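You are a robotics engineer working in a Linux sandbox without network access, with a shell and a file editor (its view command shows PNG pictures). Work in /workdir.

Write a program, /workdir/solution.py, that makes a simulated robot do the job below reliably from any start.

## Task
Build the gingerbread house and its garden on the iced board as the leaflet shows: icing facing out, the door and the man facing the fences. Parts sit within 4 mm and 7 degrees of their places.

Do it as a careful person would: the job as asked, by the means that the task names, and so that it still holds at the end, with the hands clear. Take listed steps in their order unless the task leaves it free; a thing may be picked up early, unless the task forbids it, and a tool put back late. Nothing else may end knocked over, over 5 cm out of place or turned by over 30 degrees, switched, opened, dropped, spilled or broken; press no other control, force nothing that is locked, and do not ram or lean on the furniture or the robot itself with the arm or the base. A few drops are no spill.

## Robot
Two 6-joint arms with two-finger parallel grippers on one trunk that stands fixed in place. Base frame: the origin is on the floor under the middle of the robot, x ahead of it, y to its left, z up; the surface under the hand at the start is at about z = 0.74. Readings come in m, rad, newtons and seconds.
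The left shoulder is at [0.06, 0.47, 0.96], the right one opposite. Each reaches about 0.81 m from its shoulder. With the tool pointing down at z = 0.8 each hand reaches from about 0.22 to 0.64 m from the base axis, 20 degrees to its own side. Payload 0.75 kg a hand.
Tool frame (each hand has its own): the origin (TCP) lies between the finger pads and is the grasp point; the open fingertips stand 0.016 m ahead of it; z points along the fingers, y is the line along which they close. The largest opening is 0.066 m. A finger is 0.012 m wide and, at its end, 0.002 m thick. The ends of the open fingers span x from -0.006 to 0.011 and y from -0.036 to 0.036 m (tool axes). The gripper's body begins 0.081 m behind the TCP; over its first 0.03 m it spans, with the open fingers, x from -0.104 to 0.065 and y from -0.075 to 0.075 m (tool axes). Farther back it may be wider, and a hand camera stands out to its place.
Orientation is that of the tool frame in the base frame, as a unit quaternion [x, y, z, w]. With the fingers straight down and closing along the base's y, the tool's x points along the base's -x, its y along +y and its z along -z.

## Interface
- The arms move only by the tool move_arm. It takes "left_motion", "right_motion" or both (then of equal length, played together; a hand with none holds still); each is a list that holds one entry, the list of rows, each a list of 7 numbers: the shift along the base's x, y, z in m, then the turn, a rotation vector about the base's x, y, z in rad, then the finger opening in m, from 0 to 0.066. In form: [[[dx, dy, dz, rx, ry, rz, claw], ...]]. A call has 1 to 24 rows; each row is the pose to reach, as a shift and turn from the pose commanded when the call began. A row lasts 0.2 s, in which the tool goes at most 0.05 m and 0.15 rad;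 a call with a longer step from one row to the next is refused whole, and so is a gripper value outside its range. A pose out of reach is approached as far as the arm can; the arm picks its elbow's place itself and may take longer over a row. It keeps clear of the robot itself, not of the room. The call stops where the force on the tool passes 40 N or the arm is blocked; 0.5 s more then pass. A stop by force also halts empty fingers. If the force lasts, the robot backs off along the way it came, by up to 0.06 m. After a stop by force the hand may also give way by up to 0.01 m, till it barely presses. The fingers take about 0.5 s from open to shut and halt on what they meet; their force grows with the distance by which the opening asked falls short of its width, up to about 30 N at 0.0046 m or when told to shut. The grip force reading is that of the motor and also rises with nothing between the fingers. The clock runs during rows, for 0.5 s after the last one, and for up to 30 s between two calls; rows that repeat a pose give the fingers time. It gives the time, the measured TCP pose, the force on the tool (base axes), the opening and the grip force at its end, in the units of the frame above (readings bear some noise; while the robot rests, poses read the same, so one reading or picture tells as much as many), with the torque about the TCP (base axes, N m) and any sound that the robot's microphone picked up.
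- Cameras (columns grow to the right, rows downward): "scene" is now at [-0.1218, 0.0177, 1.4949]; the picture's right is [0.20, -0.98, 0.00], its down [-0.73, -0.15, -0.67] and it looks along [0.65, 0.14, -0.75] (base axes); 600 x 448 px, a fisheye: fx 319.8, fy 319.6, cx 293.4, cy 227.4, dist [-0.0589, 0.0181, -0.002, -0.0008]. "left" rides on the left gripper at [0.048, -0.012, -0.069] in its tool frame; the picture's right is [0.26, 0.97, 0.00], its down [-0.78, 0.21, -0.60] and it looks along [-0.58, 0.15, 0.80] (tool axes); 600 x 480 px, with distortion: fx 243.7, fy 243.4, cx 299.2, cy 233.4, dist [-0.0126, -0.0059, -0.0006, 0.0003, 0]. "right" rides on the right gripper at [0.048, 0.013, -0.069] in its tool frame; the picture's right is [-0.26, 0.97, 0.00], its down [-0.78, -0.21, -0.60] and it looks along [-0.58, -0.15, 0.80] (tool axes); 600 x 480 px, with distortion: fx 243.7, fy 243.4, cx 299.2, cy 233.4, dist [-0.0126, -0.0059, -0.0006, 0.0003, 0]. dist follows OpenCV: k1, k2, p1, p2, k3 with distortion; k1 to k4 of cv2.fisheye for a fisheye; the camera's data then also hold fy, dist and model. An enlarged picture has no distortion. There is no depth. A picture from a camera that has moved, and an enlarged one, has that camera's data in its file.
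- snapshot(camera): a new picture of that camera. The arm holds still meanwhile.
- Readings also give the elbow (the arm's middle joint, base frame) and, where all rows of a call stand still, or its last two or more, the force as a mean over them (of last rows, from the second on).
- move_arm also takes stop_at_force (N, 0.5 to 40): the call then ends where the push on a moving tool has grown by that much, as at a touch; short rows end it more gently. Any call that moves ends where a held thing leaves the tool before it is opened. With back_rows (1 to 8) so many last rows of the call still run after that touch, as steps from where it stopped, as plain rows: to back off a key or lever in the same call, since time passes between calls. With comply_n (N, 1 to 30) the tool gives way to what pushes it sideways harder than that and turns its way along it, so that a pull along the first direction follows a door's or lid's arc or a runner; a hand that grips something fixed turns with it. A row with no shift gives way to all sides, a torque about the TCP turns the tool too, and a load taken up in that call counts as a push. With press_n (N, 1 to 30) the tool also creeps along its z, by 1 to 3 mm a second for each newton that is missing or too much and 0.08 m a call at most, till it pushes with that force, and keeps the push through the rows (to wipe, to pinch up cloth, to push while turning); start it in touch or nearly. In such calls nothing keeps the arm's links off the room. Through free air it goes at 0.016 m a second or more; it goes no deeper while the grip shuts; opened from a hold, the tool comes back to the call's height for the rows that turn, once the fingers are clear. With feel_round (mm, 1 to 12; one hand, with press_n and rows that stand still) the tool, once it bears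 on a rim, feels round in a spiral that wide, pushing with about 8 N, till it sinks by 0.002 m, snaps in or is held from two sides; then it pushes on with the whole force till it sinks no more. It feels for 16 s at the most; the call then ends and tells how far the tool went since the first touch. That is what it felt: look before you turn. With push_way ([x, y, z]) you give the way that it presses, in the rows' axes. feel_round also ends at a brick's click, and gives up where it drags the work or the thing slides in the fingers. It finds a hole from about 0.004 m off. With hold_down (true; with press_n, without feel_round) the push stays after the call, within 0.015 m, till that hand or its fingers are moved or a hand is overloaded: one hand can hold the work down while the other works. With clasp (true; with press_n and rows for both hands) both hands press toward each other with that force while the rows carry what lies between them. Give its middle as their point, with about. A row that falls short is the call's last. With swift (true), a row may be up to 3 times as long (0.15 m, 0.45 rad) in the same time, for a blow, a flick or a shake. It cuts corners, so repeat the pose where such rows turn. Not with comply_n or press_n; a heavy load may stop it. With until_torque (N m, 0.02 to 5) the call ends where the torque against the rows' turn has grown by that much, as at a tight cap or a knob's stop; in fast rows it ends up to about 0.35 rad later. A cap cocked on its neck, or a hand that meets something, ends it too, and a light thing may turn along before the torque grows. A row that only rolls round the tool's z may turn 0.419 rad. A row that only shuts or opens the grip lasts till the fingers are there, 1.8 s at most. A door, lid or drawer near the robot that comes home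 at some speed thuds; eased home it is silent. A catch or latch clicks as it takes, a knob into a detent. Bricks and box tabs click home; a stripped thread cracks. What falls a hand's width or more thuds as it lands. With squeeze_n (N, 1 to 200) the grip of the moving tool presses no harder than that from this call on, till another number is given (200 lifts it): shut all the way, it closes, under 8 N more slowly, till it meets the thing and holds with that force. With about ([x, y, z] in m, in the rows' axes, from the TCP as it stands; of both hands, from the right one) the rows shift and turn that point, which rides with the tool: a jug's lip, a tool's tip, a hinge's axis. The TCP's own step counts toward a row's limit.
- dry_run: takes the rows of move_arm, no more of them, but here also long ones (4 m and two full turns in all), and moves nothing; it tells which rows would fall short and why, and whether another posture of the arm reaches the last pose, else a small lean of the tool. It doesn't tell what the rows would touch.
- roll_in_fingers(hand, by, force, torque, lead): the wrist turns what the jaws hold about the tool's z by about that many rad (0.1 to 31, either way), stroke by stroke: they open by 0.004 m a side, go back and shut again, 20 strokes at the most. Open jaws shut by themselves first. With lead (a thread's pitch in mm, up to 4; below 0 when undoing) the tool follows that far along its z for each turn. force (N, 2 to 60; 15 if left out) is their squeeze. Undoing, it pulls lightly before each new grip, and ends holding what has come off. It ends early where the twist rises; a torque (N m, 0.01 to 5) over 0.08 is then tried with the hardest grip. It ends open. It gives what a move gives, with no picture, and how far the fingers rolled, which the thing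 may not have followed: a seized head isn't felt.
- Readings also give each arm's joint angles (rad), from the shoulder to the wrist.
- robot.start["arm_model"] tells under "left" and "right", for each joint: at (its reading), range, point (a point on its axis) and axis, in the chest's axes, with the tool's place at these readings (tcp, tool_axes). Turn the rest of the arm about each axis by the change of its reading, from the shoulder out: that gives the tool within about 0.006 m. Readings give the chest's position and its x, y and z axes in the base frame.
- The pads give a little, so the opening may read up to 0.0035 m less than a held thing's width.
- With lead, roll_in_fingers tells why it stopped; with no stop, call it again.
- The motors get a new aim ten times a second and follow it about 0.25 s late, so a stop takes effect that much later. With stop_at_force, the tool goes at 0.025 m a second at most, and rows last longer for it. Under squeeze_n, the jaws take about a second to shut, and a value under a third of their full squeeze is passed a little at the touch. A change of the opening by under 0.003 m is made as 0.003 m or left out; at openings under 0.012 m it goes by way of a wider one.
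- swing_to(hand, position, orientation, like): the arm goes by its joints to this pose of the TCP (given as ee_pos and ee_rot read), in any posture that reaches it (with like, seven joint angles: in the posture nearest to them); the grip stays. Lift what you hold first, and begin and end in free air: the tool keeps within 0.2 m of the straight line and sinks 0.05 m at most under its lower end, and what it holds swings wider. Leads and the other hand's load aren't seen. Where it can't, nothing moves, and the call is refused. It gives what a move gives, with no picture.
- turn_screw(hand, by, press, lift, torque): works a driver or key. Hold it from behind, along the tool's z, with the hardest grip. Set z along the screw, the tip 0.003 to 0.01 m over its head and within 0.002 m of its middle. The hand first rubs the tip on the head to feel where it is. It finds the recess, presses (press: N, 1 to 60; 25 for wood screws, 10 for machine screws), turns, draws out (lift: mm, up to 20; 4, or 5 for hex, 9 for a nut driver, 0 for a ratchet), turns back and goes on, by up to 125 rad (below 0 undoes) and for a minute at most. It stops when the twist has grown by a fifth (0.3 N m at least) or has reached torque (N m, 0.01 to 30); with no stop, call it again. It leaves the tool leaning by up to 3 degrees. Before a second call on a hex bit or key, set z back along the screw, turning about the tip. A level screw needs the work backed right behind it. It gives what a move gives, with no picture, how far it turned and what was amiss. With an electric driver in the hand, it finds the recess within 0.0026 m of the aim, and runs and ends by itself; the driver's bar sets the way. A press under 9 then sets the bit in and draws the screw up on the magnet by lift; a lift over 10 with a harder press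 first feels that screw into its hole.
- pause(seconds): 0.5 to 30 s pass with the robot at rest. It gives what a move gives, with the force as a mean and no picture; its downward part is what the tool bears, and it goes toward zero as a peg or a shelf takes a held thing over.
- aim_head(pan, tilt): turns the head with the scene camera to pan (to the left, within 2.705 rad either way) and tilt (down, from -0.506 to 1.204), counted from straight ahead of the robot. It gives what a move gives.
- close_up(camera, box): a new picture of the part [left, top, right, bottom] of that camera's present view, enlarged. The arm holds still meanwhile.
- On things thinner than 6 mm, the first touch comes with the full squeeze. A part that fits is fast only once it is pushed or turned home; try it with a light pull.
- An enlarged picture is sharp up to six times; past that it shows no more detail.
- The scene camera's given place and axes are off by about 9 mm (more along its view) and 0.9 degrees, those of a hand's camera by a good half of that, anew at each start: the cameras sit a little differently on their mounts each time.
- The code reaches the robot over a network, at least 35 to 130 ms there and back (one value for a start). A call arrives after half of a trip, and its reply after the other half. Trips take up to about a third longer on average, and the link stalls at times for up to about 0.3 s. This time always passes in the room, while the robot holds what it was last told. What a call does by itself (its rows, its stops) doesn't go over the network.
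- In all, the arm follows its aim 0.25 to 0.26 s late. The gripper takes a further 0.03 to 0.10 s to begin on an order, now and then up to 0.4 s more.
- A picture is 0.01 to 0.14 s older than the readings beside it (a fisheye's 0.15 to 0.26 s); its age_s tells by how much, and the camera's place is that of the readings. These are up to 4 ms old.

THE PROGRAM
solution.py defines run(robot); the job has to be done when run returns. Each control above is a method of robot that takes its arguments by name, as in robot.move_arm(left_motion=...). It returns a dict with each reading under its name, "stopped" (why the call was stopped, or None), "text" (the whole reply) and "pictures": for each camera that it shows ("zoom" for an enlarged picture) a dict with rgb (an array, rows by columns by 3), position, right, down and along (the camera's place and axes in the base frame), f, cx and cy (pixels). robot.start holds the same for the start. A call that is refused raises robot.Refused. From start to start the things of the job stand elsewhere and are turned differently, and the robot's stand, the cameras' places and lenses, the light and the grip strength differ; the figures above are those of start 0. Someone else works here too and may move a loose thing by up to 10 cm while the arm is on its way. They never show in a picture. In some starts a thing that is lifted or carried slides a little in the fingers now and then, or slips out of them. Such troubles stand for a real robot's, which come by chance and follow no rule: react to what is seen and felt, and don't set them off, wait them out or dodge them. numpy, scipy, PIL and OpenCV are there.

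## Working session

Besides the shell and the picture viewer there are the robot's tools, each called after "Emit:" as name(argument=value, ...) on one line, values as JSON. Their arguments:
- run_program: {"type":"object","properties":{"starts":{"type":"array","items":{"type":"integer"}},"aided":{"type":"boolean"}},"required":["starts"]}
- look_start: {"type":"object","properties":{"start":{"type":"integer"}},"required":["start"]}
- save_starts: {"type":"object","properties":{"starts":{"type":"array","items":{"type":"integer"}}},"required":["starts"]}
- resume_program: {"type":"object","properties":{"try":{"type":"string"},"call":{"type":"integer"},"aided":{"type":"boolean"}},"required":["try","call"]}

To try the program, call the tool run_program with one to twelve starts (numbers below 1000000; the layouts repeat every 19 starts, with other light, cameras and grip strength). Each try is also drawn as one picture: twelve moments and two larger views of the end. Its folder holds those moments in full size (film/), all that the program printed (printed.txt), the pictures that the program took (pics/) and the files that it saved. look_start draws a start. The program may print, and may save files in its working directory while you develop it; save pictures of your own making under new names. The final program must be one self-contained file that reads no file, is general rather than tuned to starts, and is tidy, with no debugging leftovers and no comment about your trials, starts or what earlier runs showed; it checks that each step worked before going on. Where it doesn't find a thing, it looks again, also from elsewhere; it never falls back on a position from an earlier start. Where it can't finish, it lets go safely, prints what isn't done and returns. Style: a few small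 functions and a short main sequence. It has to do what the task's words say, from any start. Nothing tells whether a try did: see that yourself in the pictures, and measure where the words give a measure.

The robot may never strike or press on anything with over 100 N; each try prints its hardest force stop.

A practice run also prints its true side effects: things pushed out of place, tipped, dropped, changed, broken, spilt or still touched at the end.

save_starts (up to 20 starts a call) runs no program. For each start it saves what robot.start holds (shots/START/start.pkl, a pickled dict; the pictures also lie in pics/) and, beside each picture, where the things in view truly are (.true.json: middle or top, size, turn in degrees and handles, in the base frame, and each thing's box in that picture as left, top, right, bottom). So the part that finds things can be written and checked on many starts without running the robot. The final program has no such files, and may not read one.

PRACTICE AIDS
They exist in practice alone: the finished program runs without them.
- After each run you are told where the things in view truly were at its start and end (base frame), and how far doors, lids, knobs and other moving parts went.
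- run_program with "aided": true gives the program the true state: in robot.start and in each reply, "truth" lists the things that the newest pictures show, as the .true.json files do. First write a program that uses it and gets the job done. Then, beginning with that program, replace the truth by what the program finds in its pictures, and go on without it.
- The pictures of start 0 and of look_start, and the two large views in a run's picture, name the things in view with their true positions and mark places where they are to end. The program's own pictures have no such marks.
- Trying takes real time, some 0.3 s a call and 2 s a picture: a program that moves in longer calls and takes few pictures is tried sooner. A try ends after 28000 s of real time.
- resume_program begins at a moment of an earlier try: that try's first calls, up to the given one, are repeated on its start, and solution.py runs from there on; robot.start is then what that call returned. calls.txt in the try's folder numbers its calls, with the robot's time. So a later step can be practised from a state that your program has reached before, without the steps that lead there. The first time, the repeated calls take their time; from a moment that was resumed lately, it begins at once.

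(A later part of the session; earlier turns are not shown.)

View /workdir/pics/m.png

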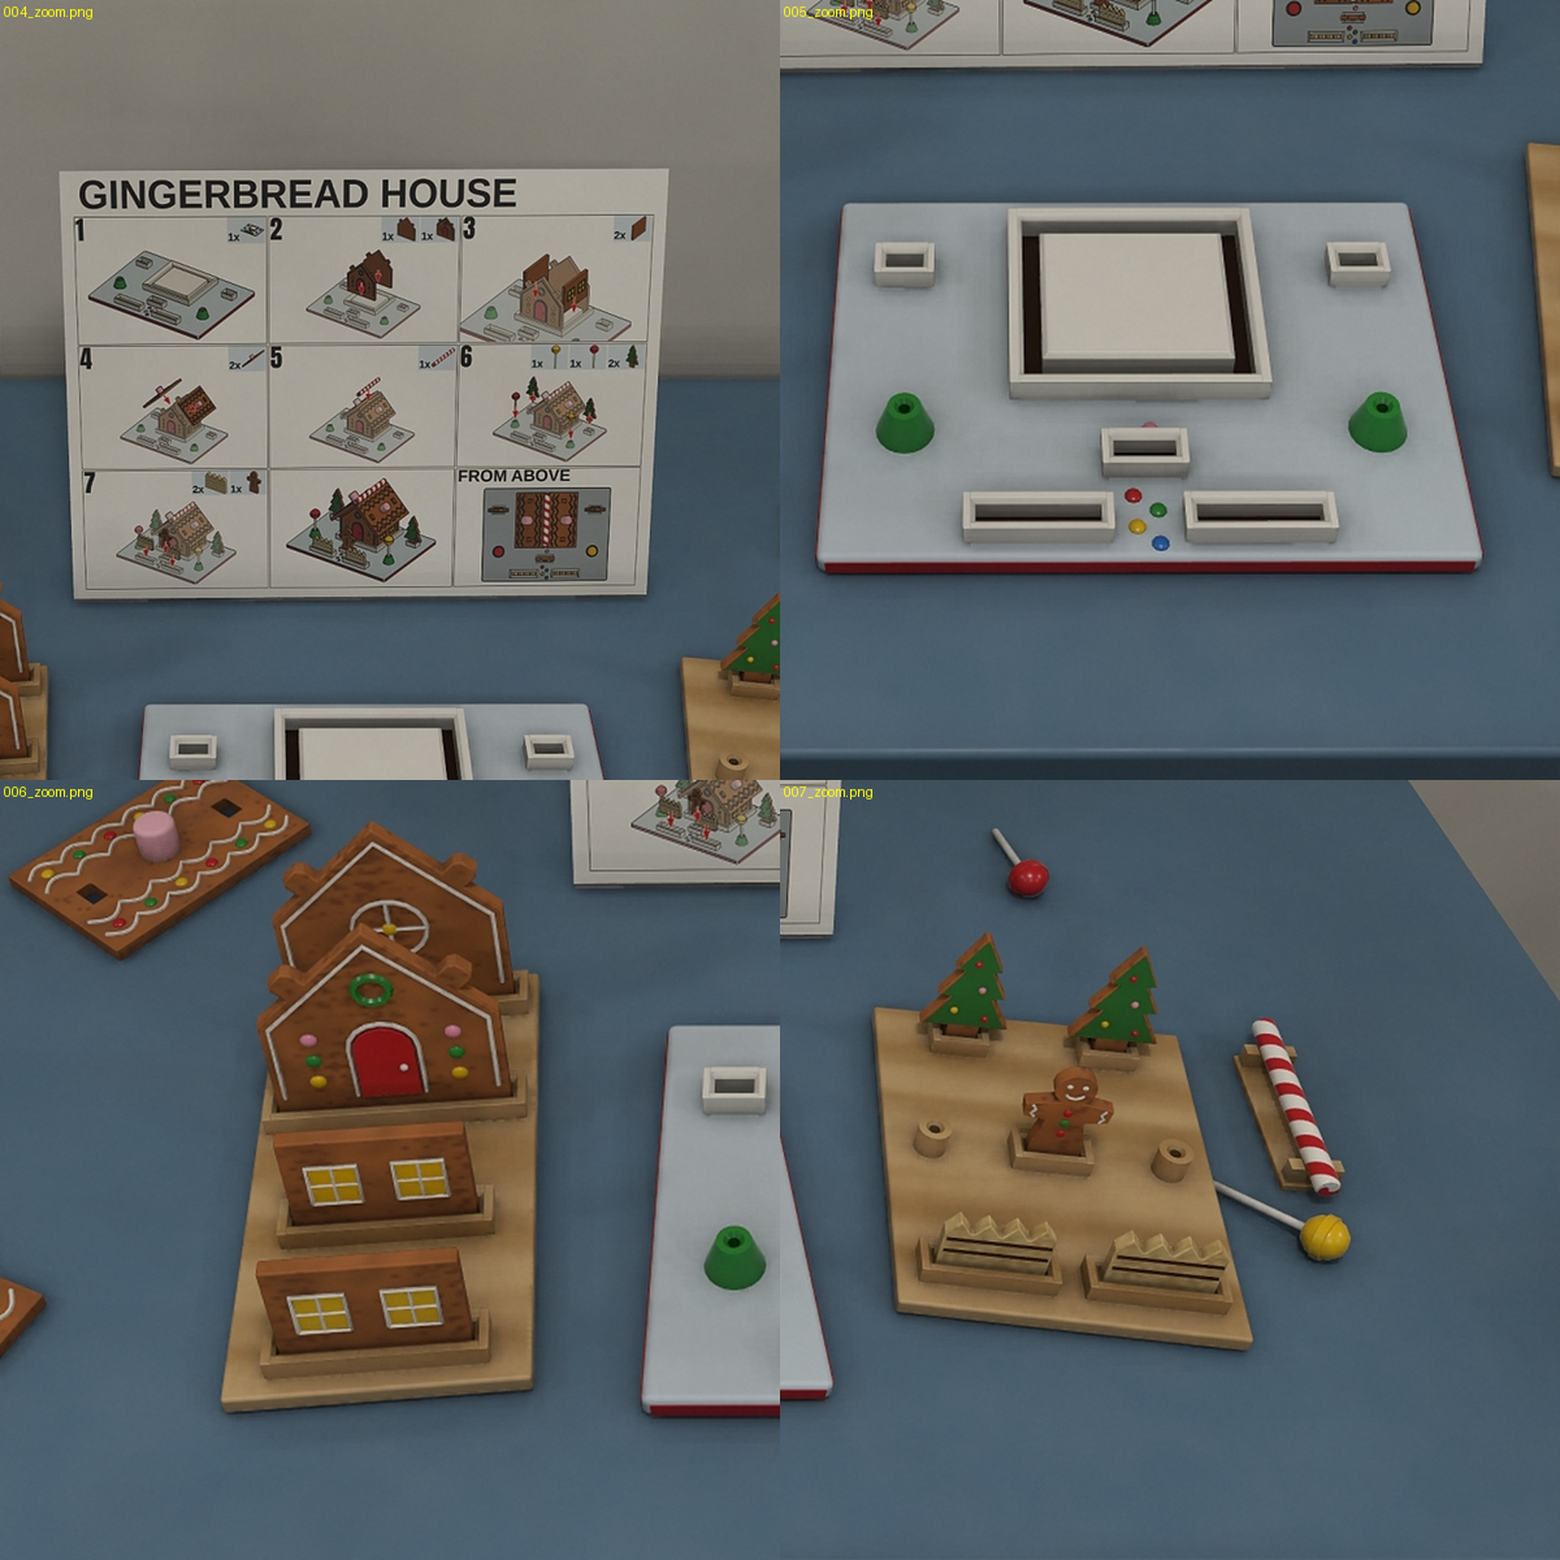

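View /workdir/pics/m2.png

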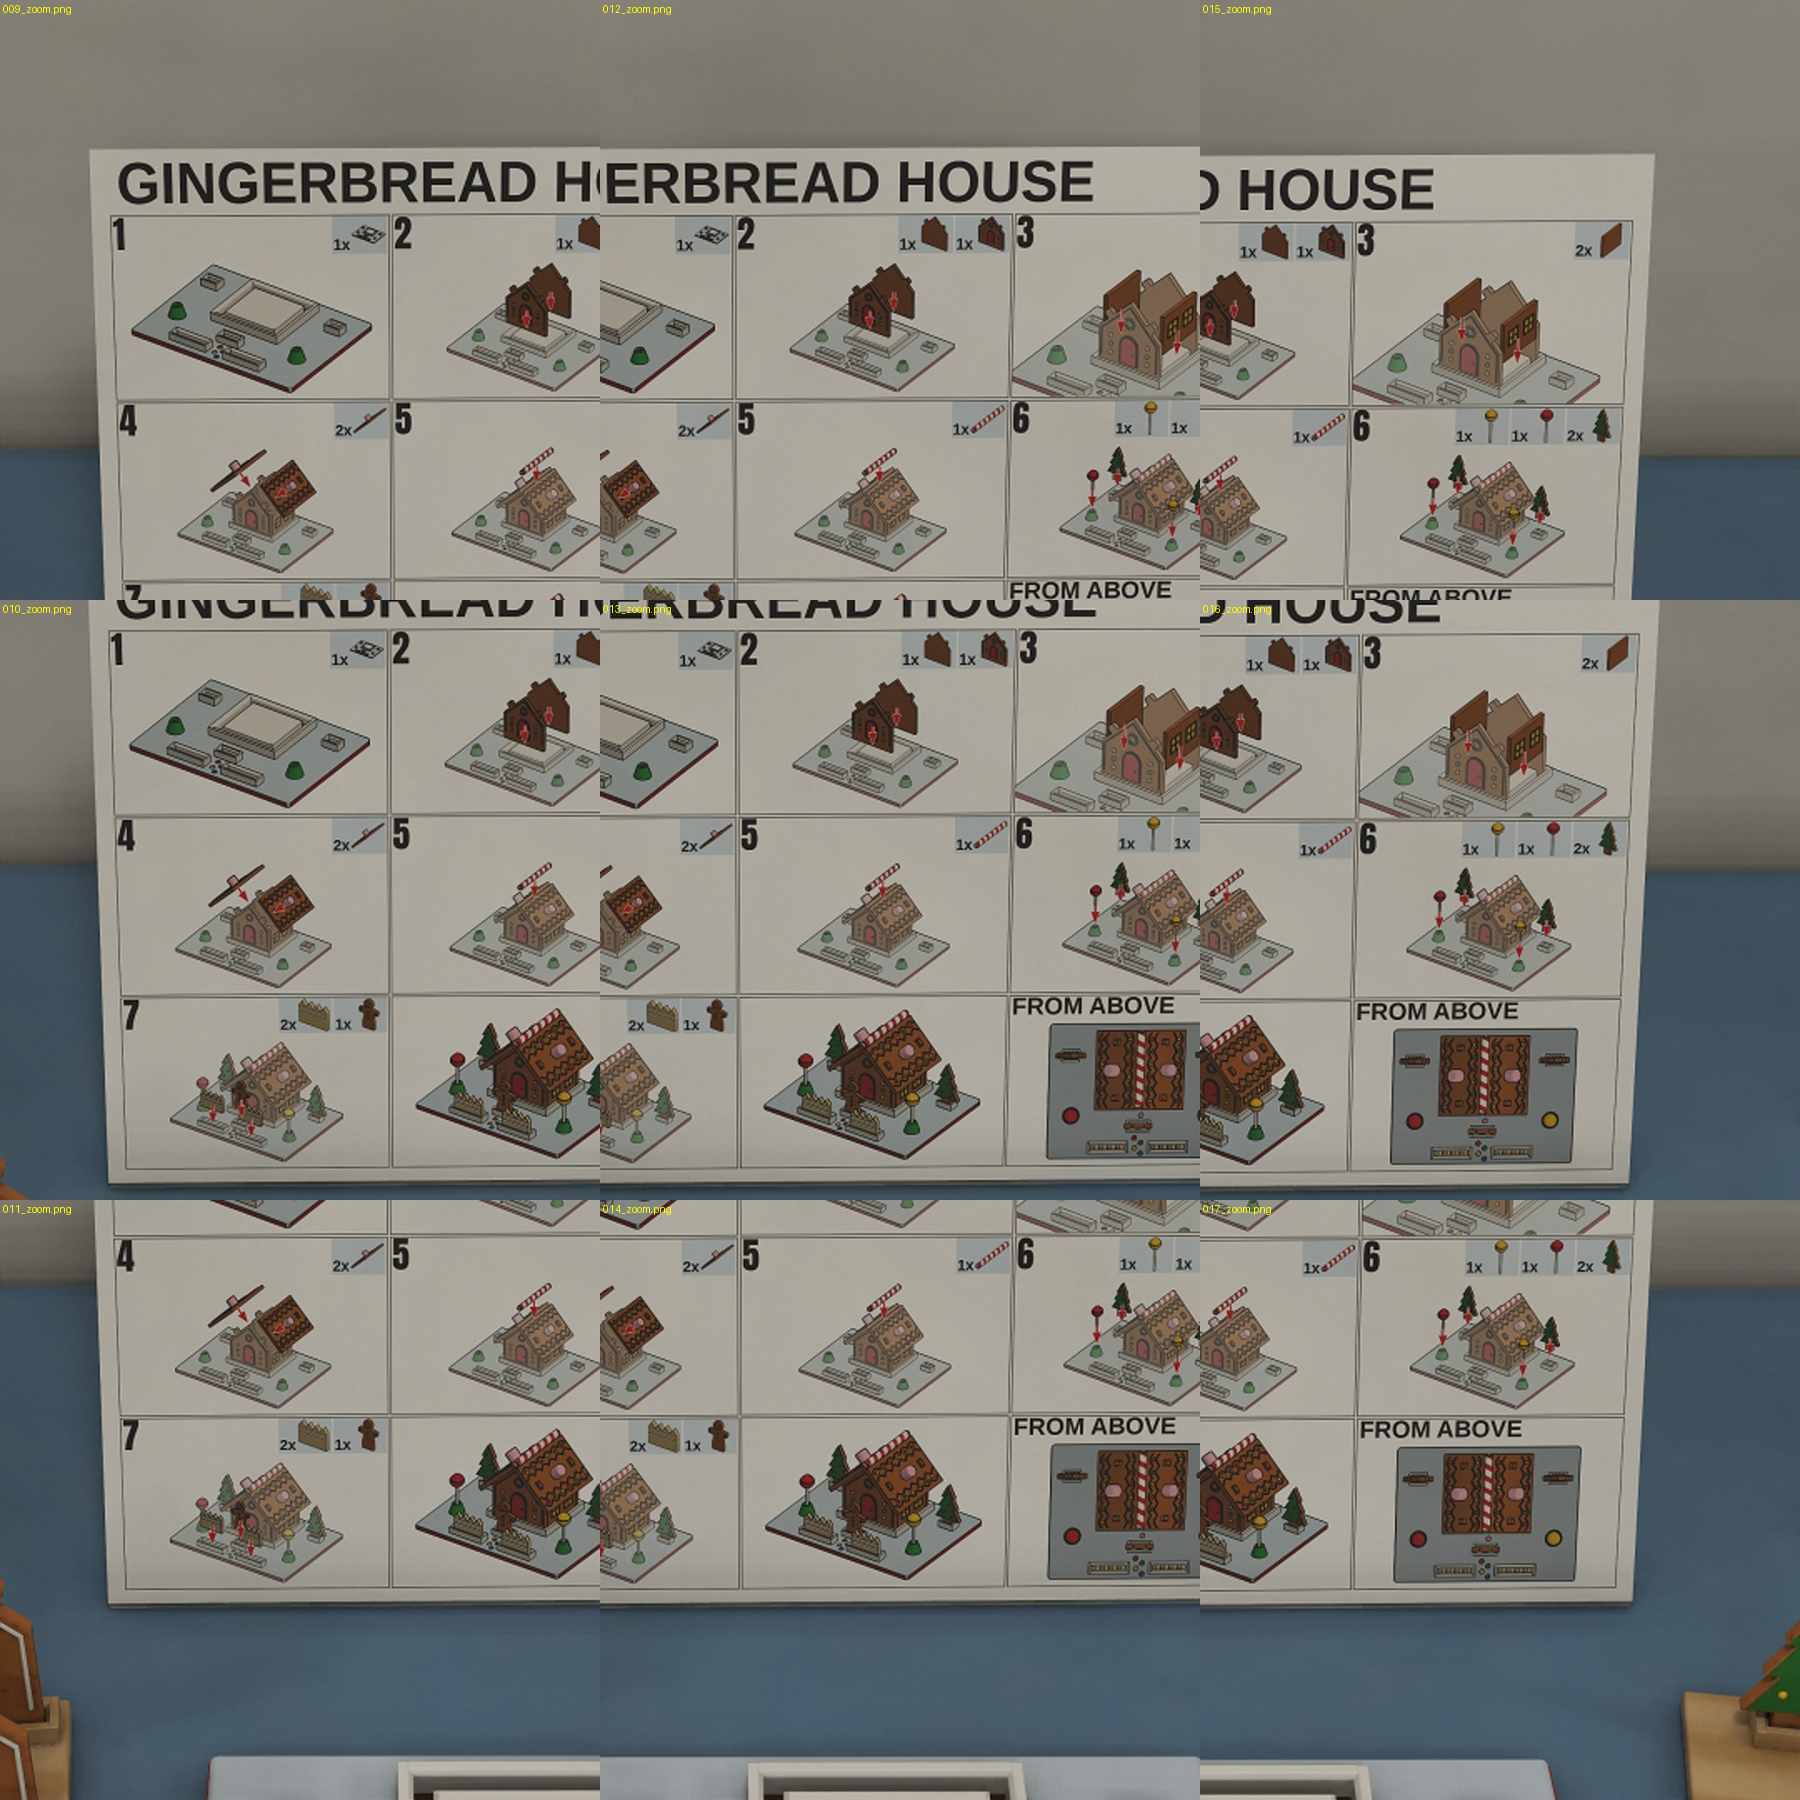

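```bash
cd /workdir && cat > solution.py <<'E'
import numpy as np, pickle, time
import cv2

def run(robot):
    s = robot.start
    t0=time.time()
    l = np.array(s['left_ee_pos']); r = np.array(s['right_ee_pos'])
    dl = np.array([0.22, 0.62, 1.08]) - l
    dr = np.array([0.22, -0.62, 1.08]) - r
    n = 16
    o = robot.move_arm(left_motion=[[[*(dl*(i+1)/n),0,0,0,0.066] for i in range(n)]], right_motion=[[[*(dr*(i+1)/n),0,0,0,0.066] for i in range(n)]])
    print('move',time.time()-t0)
    o = robot.aim_head(pan=0.0, tilt=0.85)
    o = robot.snapshot(camera='scene')
    print('snap',time.time()-t0)
    p = o['pictures']['scene']
    truth=list(o['truth'])
    def proj(P):
        d = np.array(P)-p['position']
        c = np.array([d@p['right'], d@p['down'], d@p['along']])
        K = np.array([[p['f'],0,p['cx']],[0,p['fy'],p['cy']],[0,0,1]])
        return cv2.fisheye.projectPoints(c.reshape(1,1,3), np.zeros(3), np.zeros(3), K, np.array(p['dist']))[0].ravel()
    th={}
    for t in truth: th.setdefault(t['name'],[]).append(t['centre'])
    b=np.array(th['iced board'][0])
    views=[((0.5,0.40,0.75),95),((0.5,0.0,0.78),95),((0.5,-0.45,0.75),95),(b+(0.33,0,0.13),60),(b,52),(np.array(th['gingerbread door gable'][0])-(0.035,0,0.02),50),(th['gingerbread man'][0],50)]
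    for P,h in views:
        u,v = proj(P)
        o = robot.close_up(camera='scene', box=[int(u-h),int(v-h),int(u+h),int(v+h)])
        truth+=o['truth']
        print('zoom',time.time()-t0)
    pickle.dump(truth,open('truth.pkl','wb'))
E
```

```text
(no output)
```

Emit:
run_program(starts=[19,20,21,22,23,24,25,26,27,28,29,30], aided=true)

```text
start 19: the program ran to its end; ended at 6 s after 10 calls; force stops 0; side effects: none; picture: runs/004_start19/film.png
truly, at the start (base frame, m): iced board middle [0.498, -0.078, 0.756], turned -90.0 degrees; gingerbread door gable middle [0.552, 0.199, 0.812], turned -85.0 degrees; gingerbread window gable middle [0.623, 0.206, 0.812], turned -85.0 degrees; gingerbread side wall middle [0.413, 0.187, 0.783], turned -85.0 degrees; gingerbread side wall middle [0.483, 0.193, 0.783], turned -85.0 degrees; gingerbread roof middle [0.405, 0.412, 0.754], turned -114.0 degrees; gingerbread roof middle [0.749, 0.36, 0.754], turned 51.0 degrees; biscuit tree middle [0.625, -0.343, 0.793], turned -98.0 degrees; biscuit tree middle [0.613, -0.426, 0.793], turned -98.0 degrees; gingerbread man middle [0.535, -0.372, 0.786], turned -98.0 degrees; wafer fence middle [0.457, -0.319, 0.772], turned -98.0 degrees; wafer fence middle [0.445, -0.402, 0.772], turned -98.0 degrees; red lollipop middle [0.799, -0.422, 0.748], turned 64.0 degrees; yellow lollipop middle [0.498, -0.486, 0.748], turned 122.0 degrees; candy stick middle [0.57, -0.519, 0.758], turned -94.0 degrees; trimmings stand middle [0.535, -0.372, 0.754], turned -98.0 degrees
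truly, at the end (base frame, m): iced board middle [0.498, -0.078, 0.756], turned -90.0 degrees; gingerbread door gable middle [0.552, 0.199, 0.812], turned -85.0 degrees; gingerbread window gable middle [0.623, 0.206, 0.812], turned -85.0 degrees; gingerbread side wall middle [0.413, 0.187, 0.783], turned -85.0 degrees; gingerbread side wall middle [0.483, 0.193, 0.783], turned -85.0 degrees; gingerbread roof middle [0.405, 0.412, 0.754], turned -114.0 degrees; gingerbread roof middle [0.749, 0.36, 0.754], turned 51.0 degrees; biscuit tree middle [0.625, -0.343, 0.793], turned -98.0 degrees; biscuit tree middle [0.613, -0.426, 0.793], turned -98.0 degrees; gingerbread man middle [0.535, -0.372, 0.786], turned -98.0 degrees; wafer fence middle [0.457, -0.319, 0.772], turned -98.0 degrees; wafer fence middle [0.445, -0.402, 0.772], turned -98.0 degrees; red lollipop middle [0.799, -0.422, 0.748], turned 64.0 degrees; yellow lollipop middle [0.498, -0.486, 0.748], turned 122.0 degrees; candy stick middle [0.57, -0.519, 0.758], turned -94.0 degrees
move 6.899765491485596
snap 12.131828784942627
zoom 14.227327823638916
zoom 16.09409213066101
zoom 17.753334999084473
zoom 19.40262460708618
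zoom 21.021278619766235
zoom 22.68680191040039
zoom 24.396881818771362

start 20: the program ran to its end; ended at 5 s after 10 calls; force stops 0; side effects: none; picture: runs/004_start20/film.png
truly, at the start (base frame, m): iced board middle [0.462, -0.042, 0.756], turned -90.0 degrees; gingerbread door gable middle [0.51, 0.22, 0.812], turned -94.0 degrees; gingerbread window gable middle [0.58, 0.214, 0.812], turned -94.0 degrees; gingerbread side wall middle [0.371, 0.23, 0.783], turned -94.0 degrees; gingerbread side wall middle [0.441, 0.225, 0.783], turned -94.0 degrees; gingerbread roof middle [0.382, 0.356, 0.754], turned -90.0 degrees; gingerbread roof middle [0.675, 0.342, 0.754], turned 69.0 degrees; biscuit tree middle [0.548, -0.275, 0.793], turned -87.0 degrees; biscuit tree middle [0.553, -0.359, 0.793], turned -87.0 degrees; gingerbread man middle [0.466, -0.322, 0.786], turned -87.0 degrees; wafer fence middle [0.379, -0.284, 0.772], turned -87.0 degrees; wafer fence middle [0.383, -0.368, 0.772], turned -87.0 degrees; red lollipop middle [0.606, -0.315, 0.748], turned 12.0 degrees; yellow lollipop middle [0.57, -0.458, 0.748], turned 170.0 degrees; candy stick middle [0.339, -0.486, 0.758], turned -57.0 degrees; trimmings stand middle [0.466, -0.322, 0.754], turned -87.0 degrees
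truly, at the end (base frame, m): iced board middle [0.462, -0.042, 0.756], turned -90.0 degrees; gingerbread door gable middle [0.51, 0.22, 0.812], turned -94.0 degrees; gingerbread window gable middle [0.58, 0.214, 0.812], turned -94.0 degrees; gingerbread side wall middle [0.371, 0.23, 0.783], turned -94.0 degrees; gingerbread side wall middle [0.441, 0.225, 0.783], turned -94.0 degrees; gingerbread roof middle [0.382, 0.356, 0.754], turned -90.0 degrees; gingerbread roof middle [0.675, 0.342, 0.754], turned 69.0 degrees; biscuit tree middle [0.548, -0.275, 0.793], turned -87.0 degrees; biscuit tree middle [0.553, -0.359, 0.793], turned -87.0 degrees; gingerbread man middle [0.466, -0.322, 0.786], turned -87.0 degrees; wafer fence middle [0.379, -0.284, 0.772], turned -87.0 degrees; wafer fence middle [0.383, -0.368, 0.772], turned -87.0 degrees; red lollipop middle [0.606, -0.315, 0.748], turned 12.0 degrees; yellow lollipop middle [0.57, -0.458, 0.748], turned 170.0 degrees; candy stick middle [0.339, -0.486, 0.758], turned -57.0 degrees; candy rest middle [0.339, -0.486, 0.748], turned -57.0 degrees
move 8.6817045211792
snap 13.897658109664917
zoom 15.597563982009888
zoom 17.272275924682617
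zoom 18.77756667137146
zoom 20.134275674819946
zoom 21.9497549533844
zoom 24.12762188911438
zoom 26.316364288330078

start 21: the program ran to its end; ended at 6 s after 10 calls; force stops 0; side effects: none; picture: runs/004_start21/film.png
truly, at the start (base frame, m): iced board middle [0.427, -0.148, 0.756], turned -90.0 degrees; gingerbread door gable middle [0.486, 0.11, 0.812], turned -92.0 degrees; gingerbread window gable middle [0.557, 0.108, 0.812], turned -92.0 degrees; gingerbread side wall middle [0.347, 0.114, 0.783], turned -92.0 degrees; gingerbread side wall middle [0.417, 0.112, 0.783], turned -92.0 degrees; gingerbread roof middle [0.352, 0.342, 0.754], turned -90.0 degrees; gingerbread roof middle [0.715, 0.247, 0.754], turned 126.0 degrees; biscuit tree middle [0.517, -0.378, 0.793], turned -90.0 degrees; biscuit tree middle [0.517, -0.462, 0.793], turned -90.0 degrees; gingerbread man middle [0.432, -0.42, 0.786], turned -90.0 degrees; wafer fence middle [0.347, -0.378, 0.772], turned -90.0 degrees; wafer fence middle [0.347, -0.462, 0.772], turned -90.0 degrees; red lollipop middle [0.313, -0.67, 0.748], turned 20.0 degrees; candy stick middle [0.366, -0.591, 0.758], turned -91.0 degrees; wall stand middle [0.452, 0.111, 0.751], turned -92.0 degrees; trimmings stand middle [0.432, -0.42, 0.754], turned -90.0 degrees
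truly, at the end (base frame, m): iced board middle [0.427, -0.148, 0.756], turned -90.0 degrees; gingerbread door gable middle [0.486, 0.11, 0.812], turned -92.0 degrees; gingerbread window gable middle [0.557, 0.108, 0.812], turned -92.0 degrees; gingerbread side wall middle [0.347, 0.114, 0.783], turned -92.0 degrees; gingerbread side wall middle [0.417, 0.112, 0.783], turned -92.0 degrees; gingerbread roof middle [0.352, 0.342, 0.754], turned -90.0 degrees; gingerbread roof middle [0.715, 0.247, 0.754], turned 126.0 degrees; biscuit tree middle [0.517, -0.378, 0.793], turned -90.0 degrees; biscuit tree middle [0.517, -0.462, 0.793], turned -90.0 degrees; gingerbread man middle [0.432, -0.42, 0.786], turned -90.0 degrees; wafer fence middle [0.347, -0.378, 0.772], turned -90.0 degrees; wafer fence middle [0.347, -0.462, 0.772], turned -90.0 degrees; red lollipop middle [0.313, -0.67, 0.748], turned 20.0 degrees; yellow lollipop middle [0.575, -0.637, 0.748], turned -22.0 degrees; candy stick middle [0.366, -0.591, 0.758], turned -91.0 degrees; candy rest middle [0.366, -0.591, 0.748], turned -91.0 degrees
move 9.69903302192688
snap 16.217716693878174
zoom 18.470991849899292
zoom 20.657381296157837
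zoom 22.97003698348999
zoom 25.313690900802612
zoom 27.244176387786865
zoom 29.244343757629395
zoom 30.859057188034058

start 22: the program ran to its end; ended at 5 s after 10 calls; force stops 0; side effects: none; picture: runs/004_start22/film.png
truly, at the start (base frame, m): iced board middle [0.462, -0.042, 0.756], turned -90.0 degrees; gingerbread door gable middle [0.497, 0.22, 0.812], turned -89.0 degrees; gingerbread window gable middle [0.568, 0.221, 0.812], turned -89.0 degrees; gingerbread side wall middle [0.358, 0.219, 0.783], turned -89.0 degrees; gingerbread side wall middle [0.428, 0.22, 0.783], turned -89.0 degrees; gingerbread roof middle [0.361, 0.459, 0.754], turned 36.0 degrees; gingerbread roof middle [0.642, 0.375, 0.754], turned -133.0 degrees; biscuit tree middle [0.563, -0.292, 0.793], turned -92.0 degrees; biscuit tree middle [0.56, -0.376, 0.793], turned -92.0 degrees; gingerbread man middle [0.476, -0.33, 0.786], turned -92.0 degrees; wafer fence middle [0.393, -0.285, 0.772], turned -92.0 degrees; wafer fence middle [0.39, -0.369, 0.772], turned -92.0 degrees; red lollipop middle [0.701, -0.452, 0.748], turned 15.0 degrees; yellow lollipop middle [0.426, -0.468, 0.772], turned -110.0 degrees; candy stick middle [0.505, -0.493, 0.758], turned -105.0 degrees; trimmings stand middle [0.476, -0.33, 0.754], turned -92.0 degrees
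truly, at the end (base frame, m): iced board middle [0.462, -0.042, 0.756], turned -90.0 degrees; gingerbread door gable middle [0.497, 0.22, 0.812], turned -89.0 degrees; gingerbread window gable middle [0.568, 0.221, 0.812], turned -89.0 degrees; gingerbread side wall middle [0.358, 0.219, 0.783], turned -89.0 degrees; gingerbread side wall middle [0.428, 0.22, 0.783], turned -89.0 degrees; gingerbread roof middle [0.361, 0.459, 0.754], turned 36.0 degrees; gingerbread roof middle [0.642, 0.375, 0.754], turned -133.0 degrees; biscuit tree middle [0.563, -0.292, 0.793], turned -92.0 degrees; biscuit tree middle [0.56, -0.376, 0.793], turned -92.0 degrees; gingerbread man middle [0.476, -0.33, 0.786], turned -92.0 degrees; wafer fence middle [0.393, -0.285, 0.772], turned -92.0 degrees; wafer fence middle [0.39, -0.369, 0.772], turned -92.0 degrees; red lollipop middle [0.701, -0.452, 0.748], turned 15.0 degrees; yellow lollipop middle [0.426, -0.468, 0.772], turned -110.0 degrees; candy stick middle [0.505, -0.493, 0.758], turned -105.0 degrees
move 8.479820251464844
snap 12.842070579528809
zoom 14.34220814704895
zoom 15.893519639968872
zoom 17.379783391952515
zoom 18.515791416168213
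zoom 20.224387407302856
zoom 22.136850357055664
zoom 24.186941146850586

start 23: the program ran to its end; ended at 6 s after 10 calls; force stops 0; side effects: none; picture: runs/004_start23/film.png
truly, at the start (base frame, m): iced board middle [0.462, 0.028, 0.756], turned -90.0 degrees; gingerbread door gable middle [0.509, 0.264, 0.812], turned -94.0 degrees; gingerbread window gable middle [0.58, 0.258, 0.812], turned -94.0 degrees; gingerbread side wall middle [0.371, 0.274, 0.783], turned -94.0 degrees; gingerbread side wall middle [0.441, 0.269, 0.783], turned -94.0 degrees; gingerbread roof middle [0.362, 0.487, 0.754], turned 167.0 degrees; gingerbread roof middle [0.676, 0.441, 0.754], turned -155.0 degrees; biscuit tree middle [0.592, -0.245, 0.793], turned -103.0 degrees; biscuit tree middle [0.572, -0.326, 0.793], turned -103.0 degrees; gingerbread man middle [0.499, -0.266, 0.786], turned -103.0 degrees; wafer fence middle [0.426, -0.205, 0.772], turned -103.0 degrees; wafer fence middle [0.407, -0.287, 0.772], turned -103.0 degrees; red lollipop middle [0.391, -0.166, 0.758], turned 115.0 degrees; yellow lollipop middle [0.367, -0.274, 0.772], turned 169.0 degrees; candy stick middle [0.459, -0.423, 0.758], turned -90.0 degrees; trimmings stand middle [0.499, -0.266, 0.754], turned -103.0 degrees
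truly, at the end (base frame, m): iced board middle [0.462, 0.028, 0.756], turned -90.0 degrees; gingerbread door gable middle [0.509, 0.264, 0.812], turned -94.0 degrees; gingerbread window gable middle [0.58, 0.258, 0.812], turned -94.0 degrees; gingerbread side wall middle [0.371, 0.274, 0.783], turned -94.0 degrees; gingerbread side wall middle [0.441, 0.269, 0.783], turned -94.0 degrees; gingerbread roof middle [0.362, 0.487, 0.754], turned 167.0 degrees; gingerbread roof middle [0.676, 0.441, 0.754], turned -155.0 degrees; biscuit tree middle [0.592, -0.245, 0.793], turned -103.0 degrees; biscuit tree middle [0.572, -0.326, 0.793], turned -103.0 degrees; gingerbread man middle [0.499, -0.266, 0.786], turned -103.0 degrees; wafer fence middle [0.426, -0.205, 0.772], turned -103.0 degrees; wafer fence middle [0.407, -0.287, 0.772], turned -103.0 degrees; red lollipop middle [0.391, -0.166, 0.758], turned 115.0 degrees; yellow lollipop middle [0.367, -0.274, 0.772], turned 169.0 degrees; candy stick middle [0.459, -0.423, 0.758], turned -90.0 degrees
move 7.9578797817230225
snap 12.806653499603271
zoom 14.17819857597351
zoom 15.699572801589966
zoom 17.47707486152649
zoom 19.267061710357666
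zoom 21.15267324447632
zoom 22.796019554138184
zoom 24.169796228408813

start 24: the program ran to its end; ended at 5 s after 10 calls; force stops 0; side effects: none; picture: runs/004_start24/film.png
truly, at the start (base frame, m): iced board middle [0.462, 0.028, 0.756], turned -90.0 degrees; gingerbread door gable middle [0.518, 0.263, 0.812], turned -94.0 degrees; gingerbread window gable middle [0.589, 0.258, 0.812], turned -94.0 degrees; gingerbread side wall middle [0.379, 0.273, 0.783], turned -94.0 degrees; gingerbread side wall middle [0.449, 0.268, 0.783], turned -94.0 degrees; gingerbread roof middle [0.369, 0.502, 0.754], turned 1.0 degrees; gingerbread roof middle [0.604, 0.493, 0.754], turned 166.0 degrees; biscuit tree middle [0.577, -0.227, 0.793], turned -93.0 degrees; biscuit tree middle [0.572, -0.311, 0.793], turned -93.0 degrees; gingerbread man middle [0.49, -0.265, 0.786], turned -93.0 degrees; wafer fence middle [0.407, -0.218, 0.772], turned -93.0 degrees; wafer fence middle [0.403, -0.302, 0.772], turned -93.0 degrees; red lollipop middle [0.337, -0.035, 0.748], turned 141.0 degrees; yellow lollipop middle [0.353, -0.364, 0.757], turned 51.0 degrees; candy stick middle [0.348, -0.414, 0.758], turned -59.0 degrees; wall stand middle [0.484, 0.266, 0.751], turned -94.0 degrees
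truly, at the end (base frame, m): iced board middle [0.462, 0.028, 0.756], turned -90.0 degrees; gingerbread door gable middle [0.518, 0.263, 0.812], turned -94.0 degrees; gingerbread window gable middle [0.589, 0.258, 0.812], turned -94.0 degrees; gingerbread side wall middle [0.379, 0.273, 0.783], turned -94.0 degrees; gingerbread side wall middle [0.449, 0.268, 0.783], turned -94.0 degrees; gingerbread roof middle [0.369, 0.502, 0.754], turned 1.0 degrees; gingerbread roof middle [0.604, 0.493, 0.754], turned 166.0 degrees; biscuit tree middle [0.577, -0.227, 0.793], turned -93.0 degrees; biscuit tree middle [0.572, -0.311, 0.793], turned -93.0 degrees; gingerbread man middle [0.49, -0.265, 0.786], turned -93.0 degrees; wafer fence middle [0.407, -0.218, 0.772], turned -93.0 degrees; wafer fence middle [0.403, -0.302, 0.772], turned -93.0 degrees; red lollipop middle [0.337, -0.035, 0.748], turned 141.0 degrees; yellow lollipop middle [0.353, -0.364, 0.757], turned 51.0 degrees; candy stick middle [0.348, -0.414, 0.758], turned -59.0 degrees; candy rest middle [0.348, -0.414, 0.748], turned -59.0 degrees
move 7.059467315673828
snap 11.351239681243896
zoom 13.306052207946777
zoom 15.028631448745728
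zoom 16.480966329574585
zoom 17.614551067352295
zoom 19.12209391593933
zoom 20.84133005142212
zoom 22.558053493499756

start 25: the program ran to its end; ended at 6 s after 10 calls; force stops 0; side effects: none; picture: runs/004_start25/film.png
truly, at the start (base frame, m): iced board middle [0.462, 0.028, 0.756], turned -90.0 degrees; gingerbread door gable middle [0.499, 0.281, 0.812], turned -94.0 degrees; gingerbread window gable middle [0.57, 0.276, 0.812], turned -94.0 degrees; gingerbread side wall middle [0.361, 0.291, 0.783], turned -94.0 degrees; gingerbread side wall middle [0.431, 0.286, 0.783], turned -94.0 degrees; gingerbread roof middle [0.375, 0.443, 0.754], turned -93.0 degrees; gingerbread roof middle [0.721, 0.474, 0.754], turned 91.0 degrees; biscuit tree middle [0.552, -0.202, 0.793], turned -90.0 degrees; biscuit tree middle [0.552, -0.286, 0.793], turned -90.0 degrees; gingerbread man middle [0.467, -0.244, 0.786], turned -90.0 degrees; wafer fence middle [0.382, -0.202, 0.772], turned -90.0 degrees; wafer fence middle [0.382, -0.286, 0.772], turned -90.0 degrees; red lollipop middle [0.544, -0.345, 0.753], turned 165.0 degrees; yellow lollipop middle [0.317, -0.382, 0.748], turned -20.0 degrees; candy stick middle [0.444, -0.404, 0.758], turned -87.0 degrees; trimmings stand middle [0.467, -0.244, 0.754], turned -90.0 degrees
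truly, at the end (base frame, m): iced board middle [0.462, 0.028, 0.756], turned -90.0 degrees; gingerbread door gable middle [0.499, 0.281, 0.812], turned -94.0 degrees; gingerbread window gable middle [0.57, 0.276, 0.812], turned -94.0 degrees; gingerbread side wall middle [0.361, 0.291, 0.783], turned -94.0 degrees; gingerbread side wall middle [0.431, 0.286, 0.783], turned -94.0 degrees; gingerbread roof middle [0.375, 0.443, 0.754], turned -93.0 degrees; gingerbread roof middle [0.721, 0.474, 0.754], turned 91.0 degrees; biscuit tree middle [0.552, -0.202, 0.793], turned -90.0 degrees; biscuit tree middle [0.552, -0.286, 0.793], turned -90.0 degrees; gingerbread man middle [0.467, -0.244, 0.786], turned -90.0 degrees; wafer fence middle [0.382, -0.202, 0.772], turned -90.0 degrees; wafer fence middle [0.382, -0.286, 0.772], turned -90.0 degrees; red lollipop middle [0.544, -0.345, 0.753], turned 165.0 degrees; yellow lollipop middle [0.317, -0.382, 0.748], turned -20.0 degrees; candy stick middle [0.444, -0.404, 0.758], turned -87.0 degrees
move 8.013161420822144
snap 13.287646532058716
zoom 14.782765865325928
zoom 16.93737506866455
zoom 18.779707193374634
zoom 20.67237138748169
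zoom 22.554927825927734
zoom 24.106194019317627
zoom 26.09430456161499

start 26: the program ran to its end; ended at 5 s after 10 calls; force stops 0; side effects: none; picture: runs/004_start26/film.png
truly, at the start (base frame, m): iced board middle [0.498, -0.007, 0.756], turned -90.0 degrees; gingerbread door gable middle [0.537, 0.243, 0.812], turned -90.0 degrees; gingerbread window gable middle [0.608, 0.243, 0.812], turned -90.0 degrees; gingerbread side wall middle [0.398, 0.243, 0.783], turned -90.0 degrees; gingerbread side wall middle [0.468, 0.243, 0.783], turned -90.0 degrees; gingerbread roof middle [0.426, 0.435, 0.754], turned -95.0 degrees; gingerbread roof middle [0.756, 0.421, 0.754], turned 176.0 degrees; biscuit tree middle [0.637, -0.257, 0.793], turned -88.0 degrees; biscuit tree middle [0.64, -0.341, 0.793], turned -88.0 degrees; gingerbread man middle [0.553, -0.303, 0.786], turned -88.0 degrees; wafer fence middle [0.467, -0.265, 0.772], turned -88.0 degrees; wafer fence middle [0.47, -0.349, 0.772], turned -88.0 degrees; red lollipop middle [0.349, -0.207, 0.748], turned 16.0 degrees; yellow lollipop middle [0.497, -0.449, 0.759], turned 125.0 degrees; candy stick middle [0.564, -0.447, 0.758], turned -103.0 degrees; trimmings stand middle [0.553, -0.303, 0.754], turned -88.0 degrees
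truly, at the end (base frame, m): iced board middle [0.498, -0.007, 0.756], turned -90.0 degrees; gingerbread door gable middle [0.537, 0.243, 0.812], turned -90.0 degrees; gingerbread window gable middle [0.608, 0.243, 0.812], turned -90.0 degrees; gingerbread side wall middle [0.398, 0.243, 0.783], turned -90.0 degrees; gingerbread side wall middle [0.468, 0.243, 0.783], turned -90.0 degrees; gingerbread roof middle [0.426, 0.435, 0.754], turned -95.0 degrees; gingerbread roof middle [0.756, 0.421, 0.754], turned 176.0 degrees; biscuit tree middle [0.637, -0.257, 0.793], turned -88.0 degrees; biscuit tree middle [0.64, -0.341, 0.793], turned -88.0 degrees; gingerbread man middle [0.553, -0.303, 0.786], turned -88.0 degrees; wafer fence middle [0.467, -0.265, 0.772], turned -88.0 degrees; wafer fence middle [0.47, -0.349, 0.772], turned -88.0 degrees; red lollipop middle [0.349, -0.207, 0.748], turned 16.0 degrees; yellow lollipop middle [0.497, -0.449, 0.759], turned 125.0 degrees; candy stick middle [0.564, -0.447, 0.758], turned -103.0 degrees
move 6.122423410415649
snap 9.798304319381714
zoom 11.159653663635254
zoom 12.612684965133667
zoom 13.71712875366211
zoom 15.121364116668701
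zoom 16.28913450241089
zoom 17.668412685394287
zoom 19.253581047058105

start 27: the program ran to its end; ended at 6 s after 10 calls; force stops 0; side effects: none; picture: runs/004_start27/film.png
truly, at the start (base frame, m): iced board middle [0.392, 0.028, 0.756], turned -90.0 degrees; gingerbread door gable middle [0.453, 0.266, 0.812], turned -95.0 degrees; gingerbread window gable middle [0.524, 0.259, 0.812], turned -95.0 degrees; gingerbread side wall middle [0.315, 0.279, 0.783], turned -95.0 degrees; gingerbread side wall middle [0.384, 0.272, 0.783], turned -95.0 degrees; gingerbread roof middle [0.338, 0.443, 0.754], turned -121.0 degrees; gingerbread roof middle [0.5, 0.518, 0.754], turned 13.0 degrees; biscuit tree middle [0.485, -0.212, 0.793], turned -84.0 degrees; biscuit tree middle [0.493, -0.296, 0.793], turned -84.0 degrees; gingerbread man middle [0.404, -0.262, 0.786], turned -84.0 degrees; wafer fence middle [0.315, -0.229, 0.772], turned -84.0 degrees; wafer fence middle [0.324, -0.313, 0.772], turned -84.0 degrees; red lollipop middle [0.525, -0.063, 0.752], turned 28.0 degrees; yellow lollipop middle [0.211, -0.173, 0.748], turned -180.0 degrees; candy stick middle [0.43, -0.418, 0.758], turned -128.0 degrees; wall stand middle [0.419, 0.269, 0.751], turned -95.0 degrees
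truly, at the end (base frame, m): iced board middle [0.392, 0.028, 0.756], turned -90.0 degrees; gingerbread door gable middle [0.453, 0.266, 0.812], turned -95.0 degrees; gingerbread window gable middle [0.524, 0.259, 0.812], turned -95.0 degrees; gingerbread side wall middle [0.315, 0.279, 0.783], turned -95.0 degrees; gingerbread side wall middle [0.384, 0.272, 0.783], turned -95.0 degrees; gingerbread roof middle [0.338, 0.443, 0.754], turned -121.0 degrees; gingerbread roof middle [0.5, 0.518, 0.754], turned 13.0 degrees; biscuit tree middle [0.485, -0.212, 0.793], turned -84.0 degrees; biscuit tree middle [0.493, -0.296, 0.793], turned -84.0 degrees; gingerbread man middle [0.404, -0.262, 0.786], turned -84.0 degrees; wafer fence middle [0.315, -0.229, 0.772], turned -84.0 degrees; wafer fence middle [0.324, -0.313, 0.772], turned -84.0 degrees; red lollipop middle [0.525, -0.063, 0.752], turned 28.0 degrees; candy stick middle [0.43, -0.418, 0.758], turned -128.0 degrees
move 6.608086109161377
snap 11.453918695449829
zoom 12.809375047683716
zoom 14.214457988739014
zoom 15.616847515106201
zoom 17.131871461868286
zoom 18.578607082366943
zoom 20.051119804382324
zoom 21.307194232940674

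start 28: the program ran to its end; ended at 5 s after 10 calls; force stops 0; side effects: none; picture: runs/004_start28/film.png
truly, at the start (base frame, m): iced board middle [0.533, -0.042, 0.756], turned -90.0 degrees; gingerbread door gable middle [0.579, 0.215, 0.812], turned -100.0 degrees; gingerbread window gable middle [0.649, 0.203, 0.812], turned -100.0 degrees; gingerbread side wall middle [0.442, 0.238, 0.783], turned -100.0 degrees; gingerbread side wall middle [0.511, 0.226, 0.783], turned -100.0 degrees; gingerbread roof middle [0.418, 0.406, 0.754], turned -31.0 degrees; gingerbread roof middle [0.771, 0.365, 0.754], turned -11.0 degrees; biscuit tree middle [0.651, -0.302, 0.793], turned -101.0 degrees; biscuit tree middle [0.635, -0.385, 0.793], turned -101.0 degrees; gingerbread man middle [0.56, -0.327, 0.786], turned -101.0 degrees; wafer fence middle [0.484, -0.27, 0.772], turned -101.0 degrees; wafer fence middle [0.468, -0.353, 0.772], turned -101.0 degrees; red lollipop middle [0.436, -0.395, 0.754], turned 41.0 degrees; yellow lollipop middle [0.483, -0.219, 0.748], turned -86.0 degrees; candy stick middle [0.42, -0.474, 0.758], turned -56.0 degrees; trimmings stand middle [0.56, -0.327, 0.754], turned -101.0 degrees
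truly, at the end (base frame, m): iced board middle [0.533, -0.042, 0.756], turned -90.0 degrees; gingerbread door gable middle [0.579, 0.215, 0.812], turned -100.0 degrees; gingerbread window gable middle [0.649, 0.203, 0.812], turned -100.0 degrees; gingerbread side wall middle [0.442, 0.238, 0.783], turned -100.0 degrees; gingerbread side wall middle [0.511, 0.226, 0.783], turned -100.0 degrees; gingerbread roof middle [0.418, 0.406, 0.754], turned -31.0 degrees; gingerbread roof middle [0.771, 0.365, 0.754], turned -11.0 degrees; biscuit tree middle [0.651, -0.302, 0.793], turned -101.0 degrees; biscuit tree middle [0.635, -0.385, 0.793], turned -101.0 degrees; gingerbread man middle [0.56, -0.327, 0.786], turned -101.0 degrees; wafer fence middle [0.484, -0.27, 0.772], turned -101.0 degrees; wafer fence middle [0.468, -0.353, 0.772], turned -101.0 degrees; red lollipop middle [0.436, -0.395, 0.754], turned 41.0 degrees; yellow lollipop middle [0.483, -0.219, 0.748], turned -86.0 degrees; candy stick middle [0.42, -0.474, 0.758], turned -56.0 degrees; candy rest middle [0.42, -0.474, 0.748], turned -56.0 degrees
move 6.186689376831055
snap 10.641583919525146
zoom 12.074162244796753
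zoom 13.550903558731079
zoom 15.028768062591553
zoom 16.325367212295532
zoom 17.41634178161621
zoom 18.623223066329956
zoom 19.743685960769653

start 29: the program ran to its end; ended at 5 s after 10 calls; force stops 0; side effects: none; picture: runs/004_start29/film.png
truly, at the start (base frame, m): iced board middle [0.462, -0.113, 0.756], turned -90.0 degrees; gingerbread door gable middle [0.51, 0.156, 0.812], turned -96.0 degrees; gingerbread window gable middle [0.58, 0.149, 0.812], turned -96.0 degrees; gingerbread side wall middle [0.371, 0.17, 0.783], turned -96.0 degrees; gingerbread side wall middle [0.441, 0.163, 0.783], turned -96.0 degrees; gingerbread roof middle [0.396, 0.316, 0.754], turned -90.0 degrees; gingerbread roof middle [0.677, 0.358, 0.754], turned -106.0 degrees; biscuit tree middle [0.58, -0.383, 0.793], turned -97.0 degrees; biscuit tree middle [0.57, -0.467, 0.793], turned -97.0 degrees; gingerbread man middle [0.491, -0.415, 0.786], turned -97.0 degrees; wafer fence middle [0.411, -0.364, 0.772], turned -97.0 degrees; wafer fence middle [0.401, -0.447, 0.772], turned -97.0 degrees; red lollipop middle [0.33, -0.261, 0.748], turned 178.0 degrees; yellow lollipop middle [0.491, -0.71, 0.748], turned 20.0 degrees; candy stick middle [0.469, -0.559, 0.758], turned -102.0 degrees; trimmings stand middle [0.491, -0.415, 0.754], turned -97.0 degrees
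truly, at the end (base frame, m): iced board middle [0.462, -0.113, 0.756], turned -90.0 degrees; gingerbread door gable middle [0.51, 0.156, 0.812], turned -96.0 degrees; gingerbread window gable middle [0.58, 0.149, 0.812], turned -96.0 degrees; gingerbread side wall middle [0.371, 0.17, 0.783], turned -96.0 degrees; gingerbread side wall middle [0.441, 0.163, 0.783], turned -96.0 degrees; gingerbread roof middle [0.396, 0.316, 0.754], turned -90.0 degrees; gingerbread roof middle [0.677, 0.358, 0.754], turned -106.0 degrees; biscuit tree middle [0.58, -0.383, 0.793], turned -97.0 degrees; biscuit tree middle [0.57, -0.467, 0.793], turned -97.0 degrees; gingerbread man middle [0.491, -0.415, 0.786], turned -97.0 degrees; wafer fence middle [0.411, -0.364, 0.772], turned -97.0 degrees; wafer fence middle [0.401, -0.447, 0.772], turned -97.0 degrees; red lollipop middle [0.33, -0.261, 0.748], turned 178.0 degrees; yellow lollipop middle [0.491, -0.71, 0.748], turned 20.0 degrees; candy stick middle [0.469, -0.559, 0.758], turned -102.0 degrees; candy rest middle [0.469, -0.559, 0.748], turned -102.0 degrees
move 6.621686935424805
snap 10.726651906967163
zoom 12.475094556808472
zoom 14.309586524963379
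zoom 15.819424867630005
zoom 17.218287706375122
zoom 18.401641607284546
zoom 20.128989934921265
zoom 21.809809923171997

start 30: the program ran to its end; ended at 6 s after 10 calls; force stops 0; side effects: none; picture: runs/004_start30/film.png
truly, at the start (base frame, m): iced board middle [0.462, 0.028, 0.756], turned -90.0 degrees; gingerbread door gable middle [0.511, 0.292, 0.812], turned -85.0 degrees; gingerbread window gable middle [0.582, 0.298, 0.812], turned -85.0 degrees; gingerbread side wall middle [0.373, 0.279, 0.783], turned -85.0 degrees; gingerbread side wall middle [0.442, 0.285, 0.783], turned -85.0 degrees; gingerbread roof middle [0.382, 0.547, 0.754], turned -52.0 degrees; gingerbread roof middle [0.616, 0.484, 0.754], turned 158.0 degrees; biscuit tree middle [0.566, -0.201, 0.793], turned -84.0 degrees; biscuit tree middle [0.575, -0.285, 0.793], turned -84.0 degrees; gingerbread man middle [0.486, -0.252, 0.786], turned -84.0 degrees; wafer fence middle [0.397, -0.219, 0.772], turned -84.0 degrees; wafer fence middle [0.406, -0.303, 0.772], turned -84.0 degrees; red lollipop middle [0.666, -0.092, 0.748], turned -7.0 degrees; yellow lollipop middle [0.638, -0.365, 0.752], turned 140.0 degrees; candy stick middle [0.366, -0.396, 0.758], turned -100.0 degrees; trimmings stand middle [0.486, -0.252, 0.754], turned -84.0 degrees
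truly, at the end (base frame, m): iced board middle [0.462, 0.028, 0.756], turned -90.0 degrees; gingerbread door gable middle [0.511, 0.292, 0.812], turned -85.0 degrees; gingerbread window gable middle [0.582, 0.298, 0.812], turned -85.0 degrees; gingerbread side wall middle [0.373, 0.279, 0.783], turned -85.0 degrees; gingerbread side wall middle [0.442, 0.285, 0.783], turned -85.0 degrees; gingerbread roof middle [0.382, 0.547, 0.754], turned -52.0 degrees; gingerbread roof middle [0.616, 0.484, 0.754], turned 158.0 degrees; biscuit tree middle [0.566, -0.201, 0.793], turned -84.0 degrees; biscuit tree middle [0.575, -0.285, 0.793], turned -84.0 degrees; gingerbread man middle [0.486, -0.252, 0.786], turned -84.0 degrees; wafer fence middle [0.397, -0.219, 0.772], turned -84.0 degrees; wafer fence middle [0.406, -0.303, 0.772], turned -84.0 degrees; red lollipop middle [0.666, -0.092, 0.748], turned -7.0 degrees; yellow lollipop middle [0.638, -0.365, 0.752], turned 140.0 degrees; candy stick middle [0.366, -0.396, 0.758], turned -100.0 degrees; candy rest middle [0.366, -0.396, 0.748], turned -100.0 degrees
move 6.441898345947266
snap 10.435614585876465
zoom 11.868993043899536
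zoom 13.42775297164917
zoom 14.877587795257568
zoom 16.243929624557495
zoom 17.644922971725464
zoom 19.240000009536743
zoom 20.604635000228882
```

```bash
cd /workdir; ls -la --time-style=full-iso runs/*/printed.txt; cat runs/*start19/printed.txt; ls runs/*start19
```

```text
-rw-r--r-- 1 agent agent 3250 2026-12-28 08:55:55.289817063 +0000 runs/003_start0/printed.txt
-rw-r--r-- 1 agent agent  212 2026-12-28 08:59:39.349825252 +0000 runs/004_start19/printed.txt
-rw-r--r-- 1 agent agent  209 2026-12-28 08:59:00.493823832 +0000 runs/004_start20/printed.txt
-rw-r--r-- 1 agent agent  213 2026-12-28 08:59:08.565824127 +0000 runs/004_start21/printed.txt
-rw-r--r-- 1 agent agent  214 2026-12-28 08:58:57.817823734 +0000 runs/004_start22/printed.txt
-rw-r--r-- 1 agent agent  213 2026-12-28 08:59:43.197825393 +0000 runs/004_start23/printed.txt
-rw-r--r-- 1 agent agent  213 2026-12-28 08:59:40.153825282 +0000 runs/004_start24/printed.txt
-rw-r--r-- 1 agent agent  212 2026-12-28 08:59:03.017823924 +0000 runs/004_start25/printed.txt
-rw-r--r-- 1 agent agent  212 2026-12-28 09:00:12.693826471 +0000 runs/004_start26/printed.txt
-rw-r--r-- 1 agent agent  215 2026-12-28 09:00:18.873826697 +0000 runs/004_start27/printed.txt
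-rw-r--r-- 1 agent agent  214 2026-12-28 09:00:13.465826499 +0000 runs/004_start28/printed.txt
-rw-r--r-- 1 agent agent  215 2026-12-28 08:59:38.361825216 +0000 runs/004_start29/printed.txt
-rw-r--r-- 1 agent agent  214 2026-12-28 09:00:11.717826435 +0000 runs/004_start30/printed.txt
move 6.899765491485596
snap 12.131828784942627
zoom 14.227327823638916
zoom 16.09409213066101
zoom 17.753334999084473
zoom 19.40262460708618
zoom 21.021278619766235
zoom 22.68680191040039
zoom 24.396881818771362
calls.txt
film
film.png
pics
printed.txt
solution.py
truth.pkl
```

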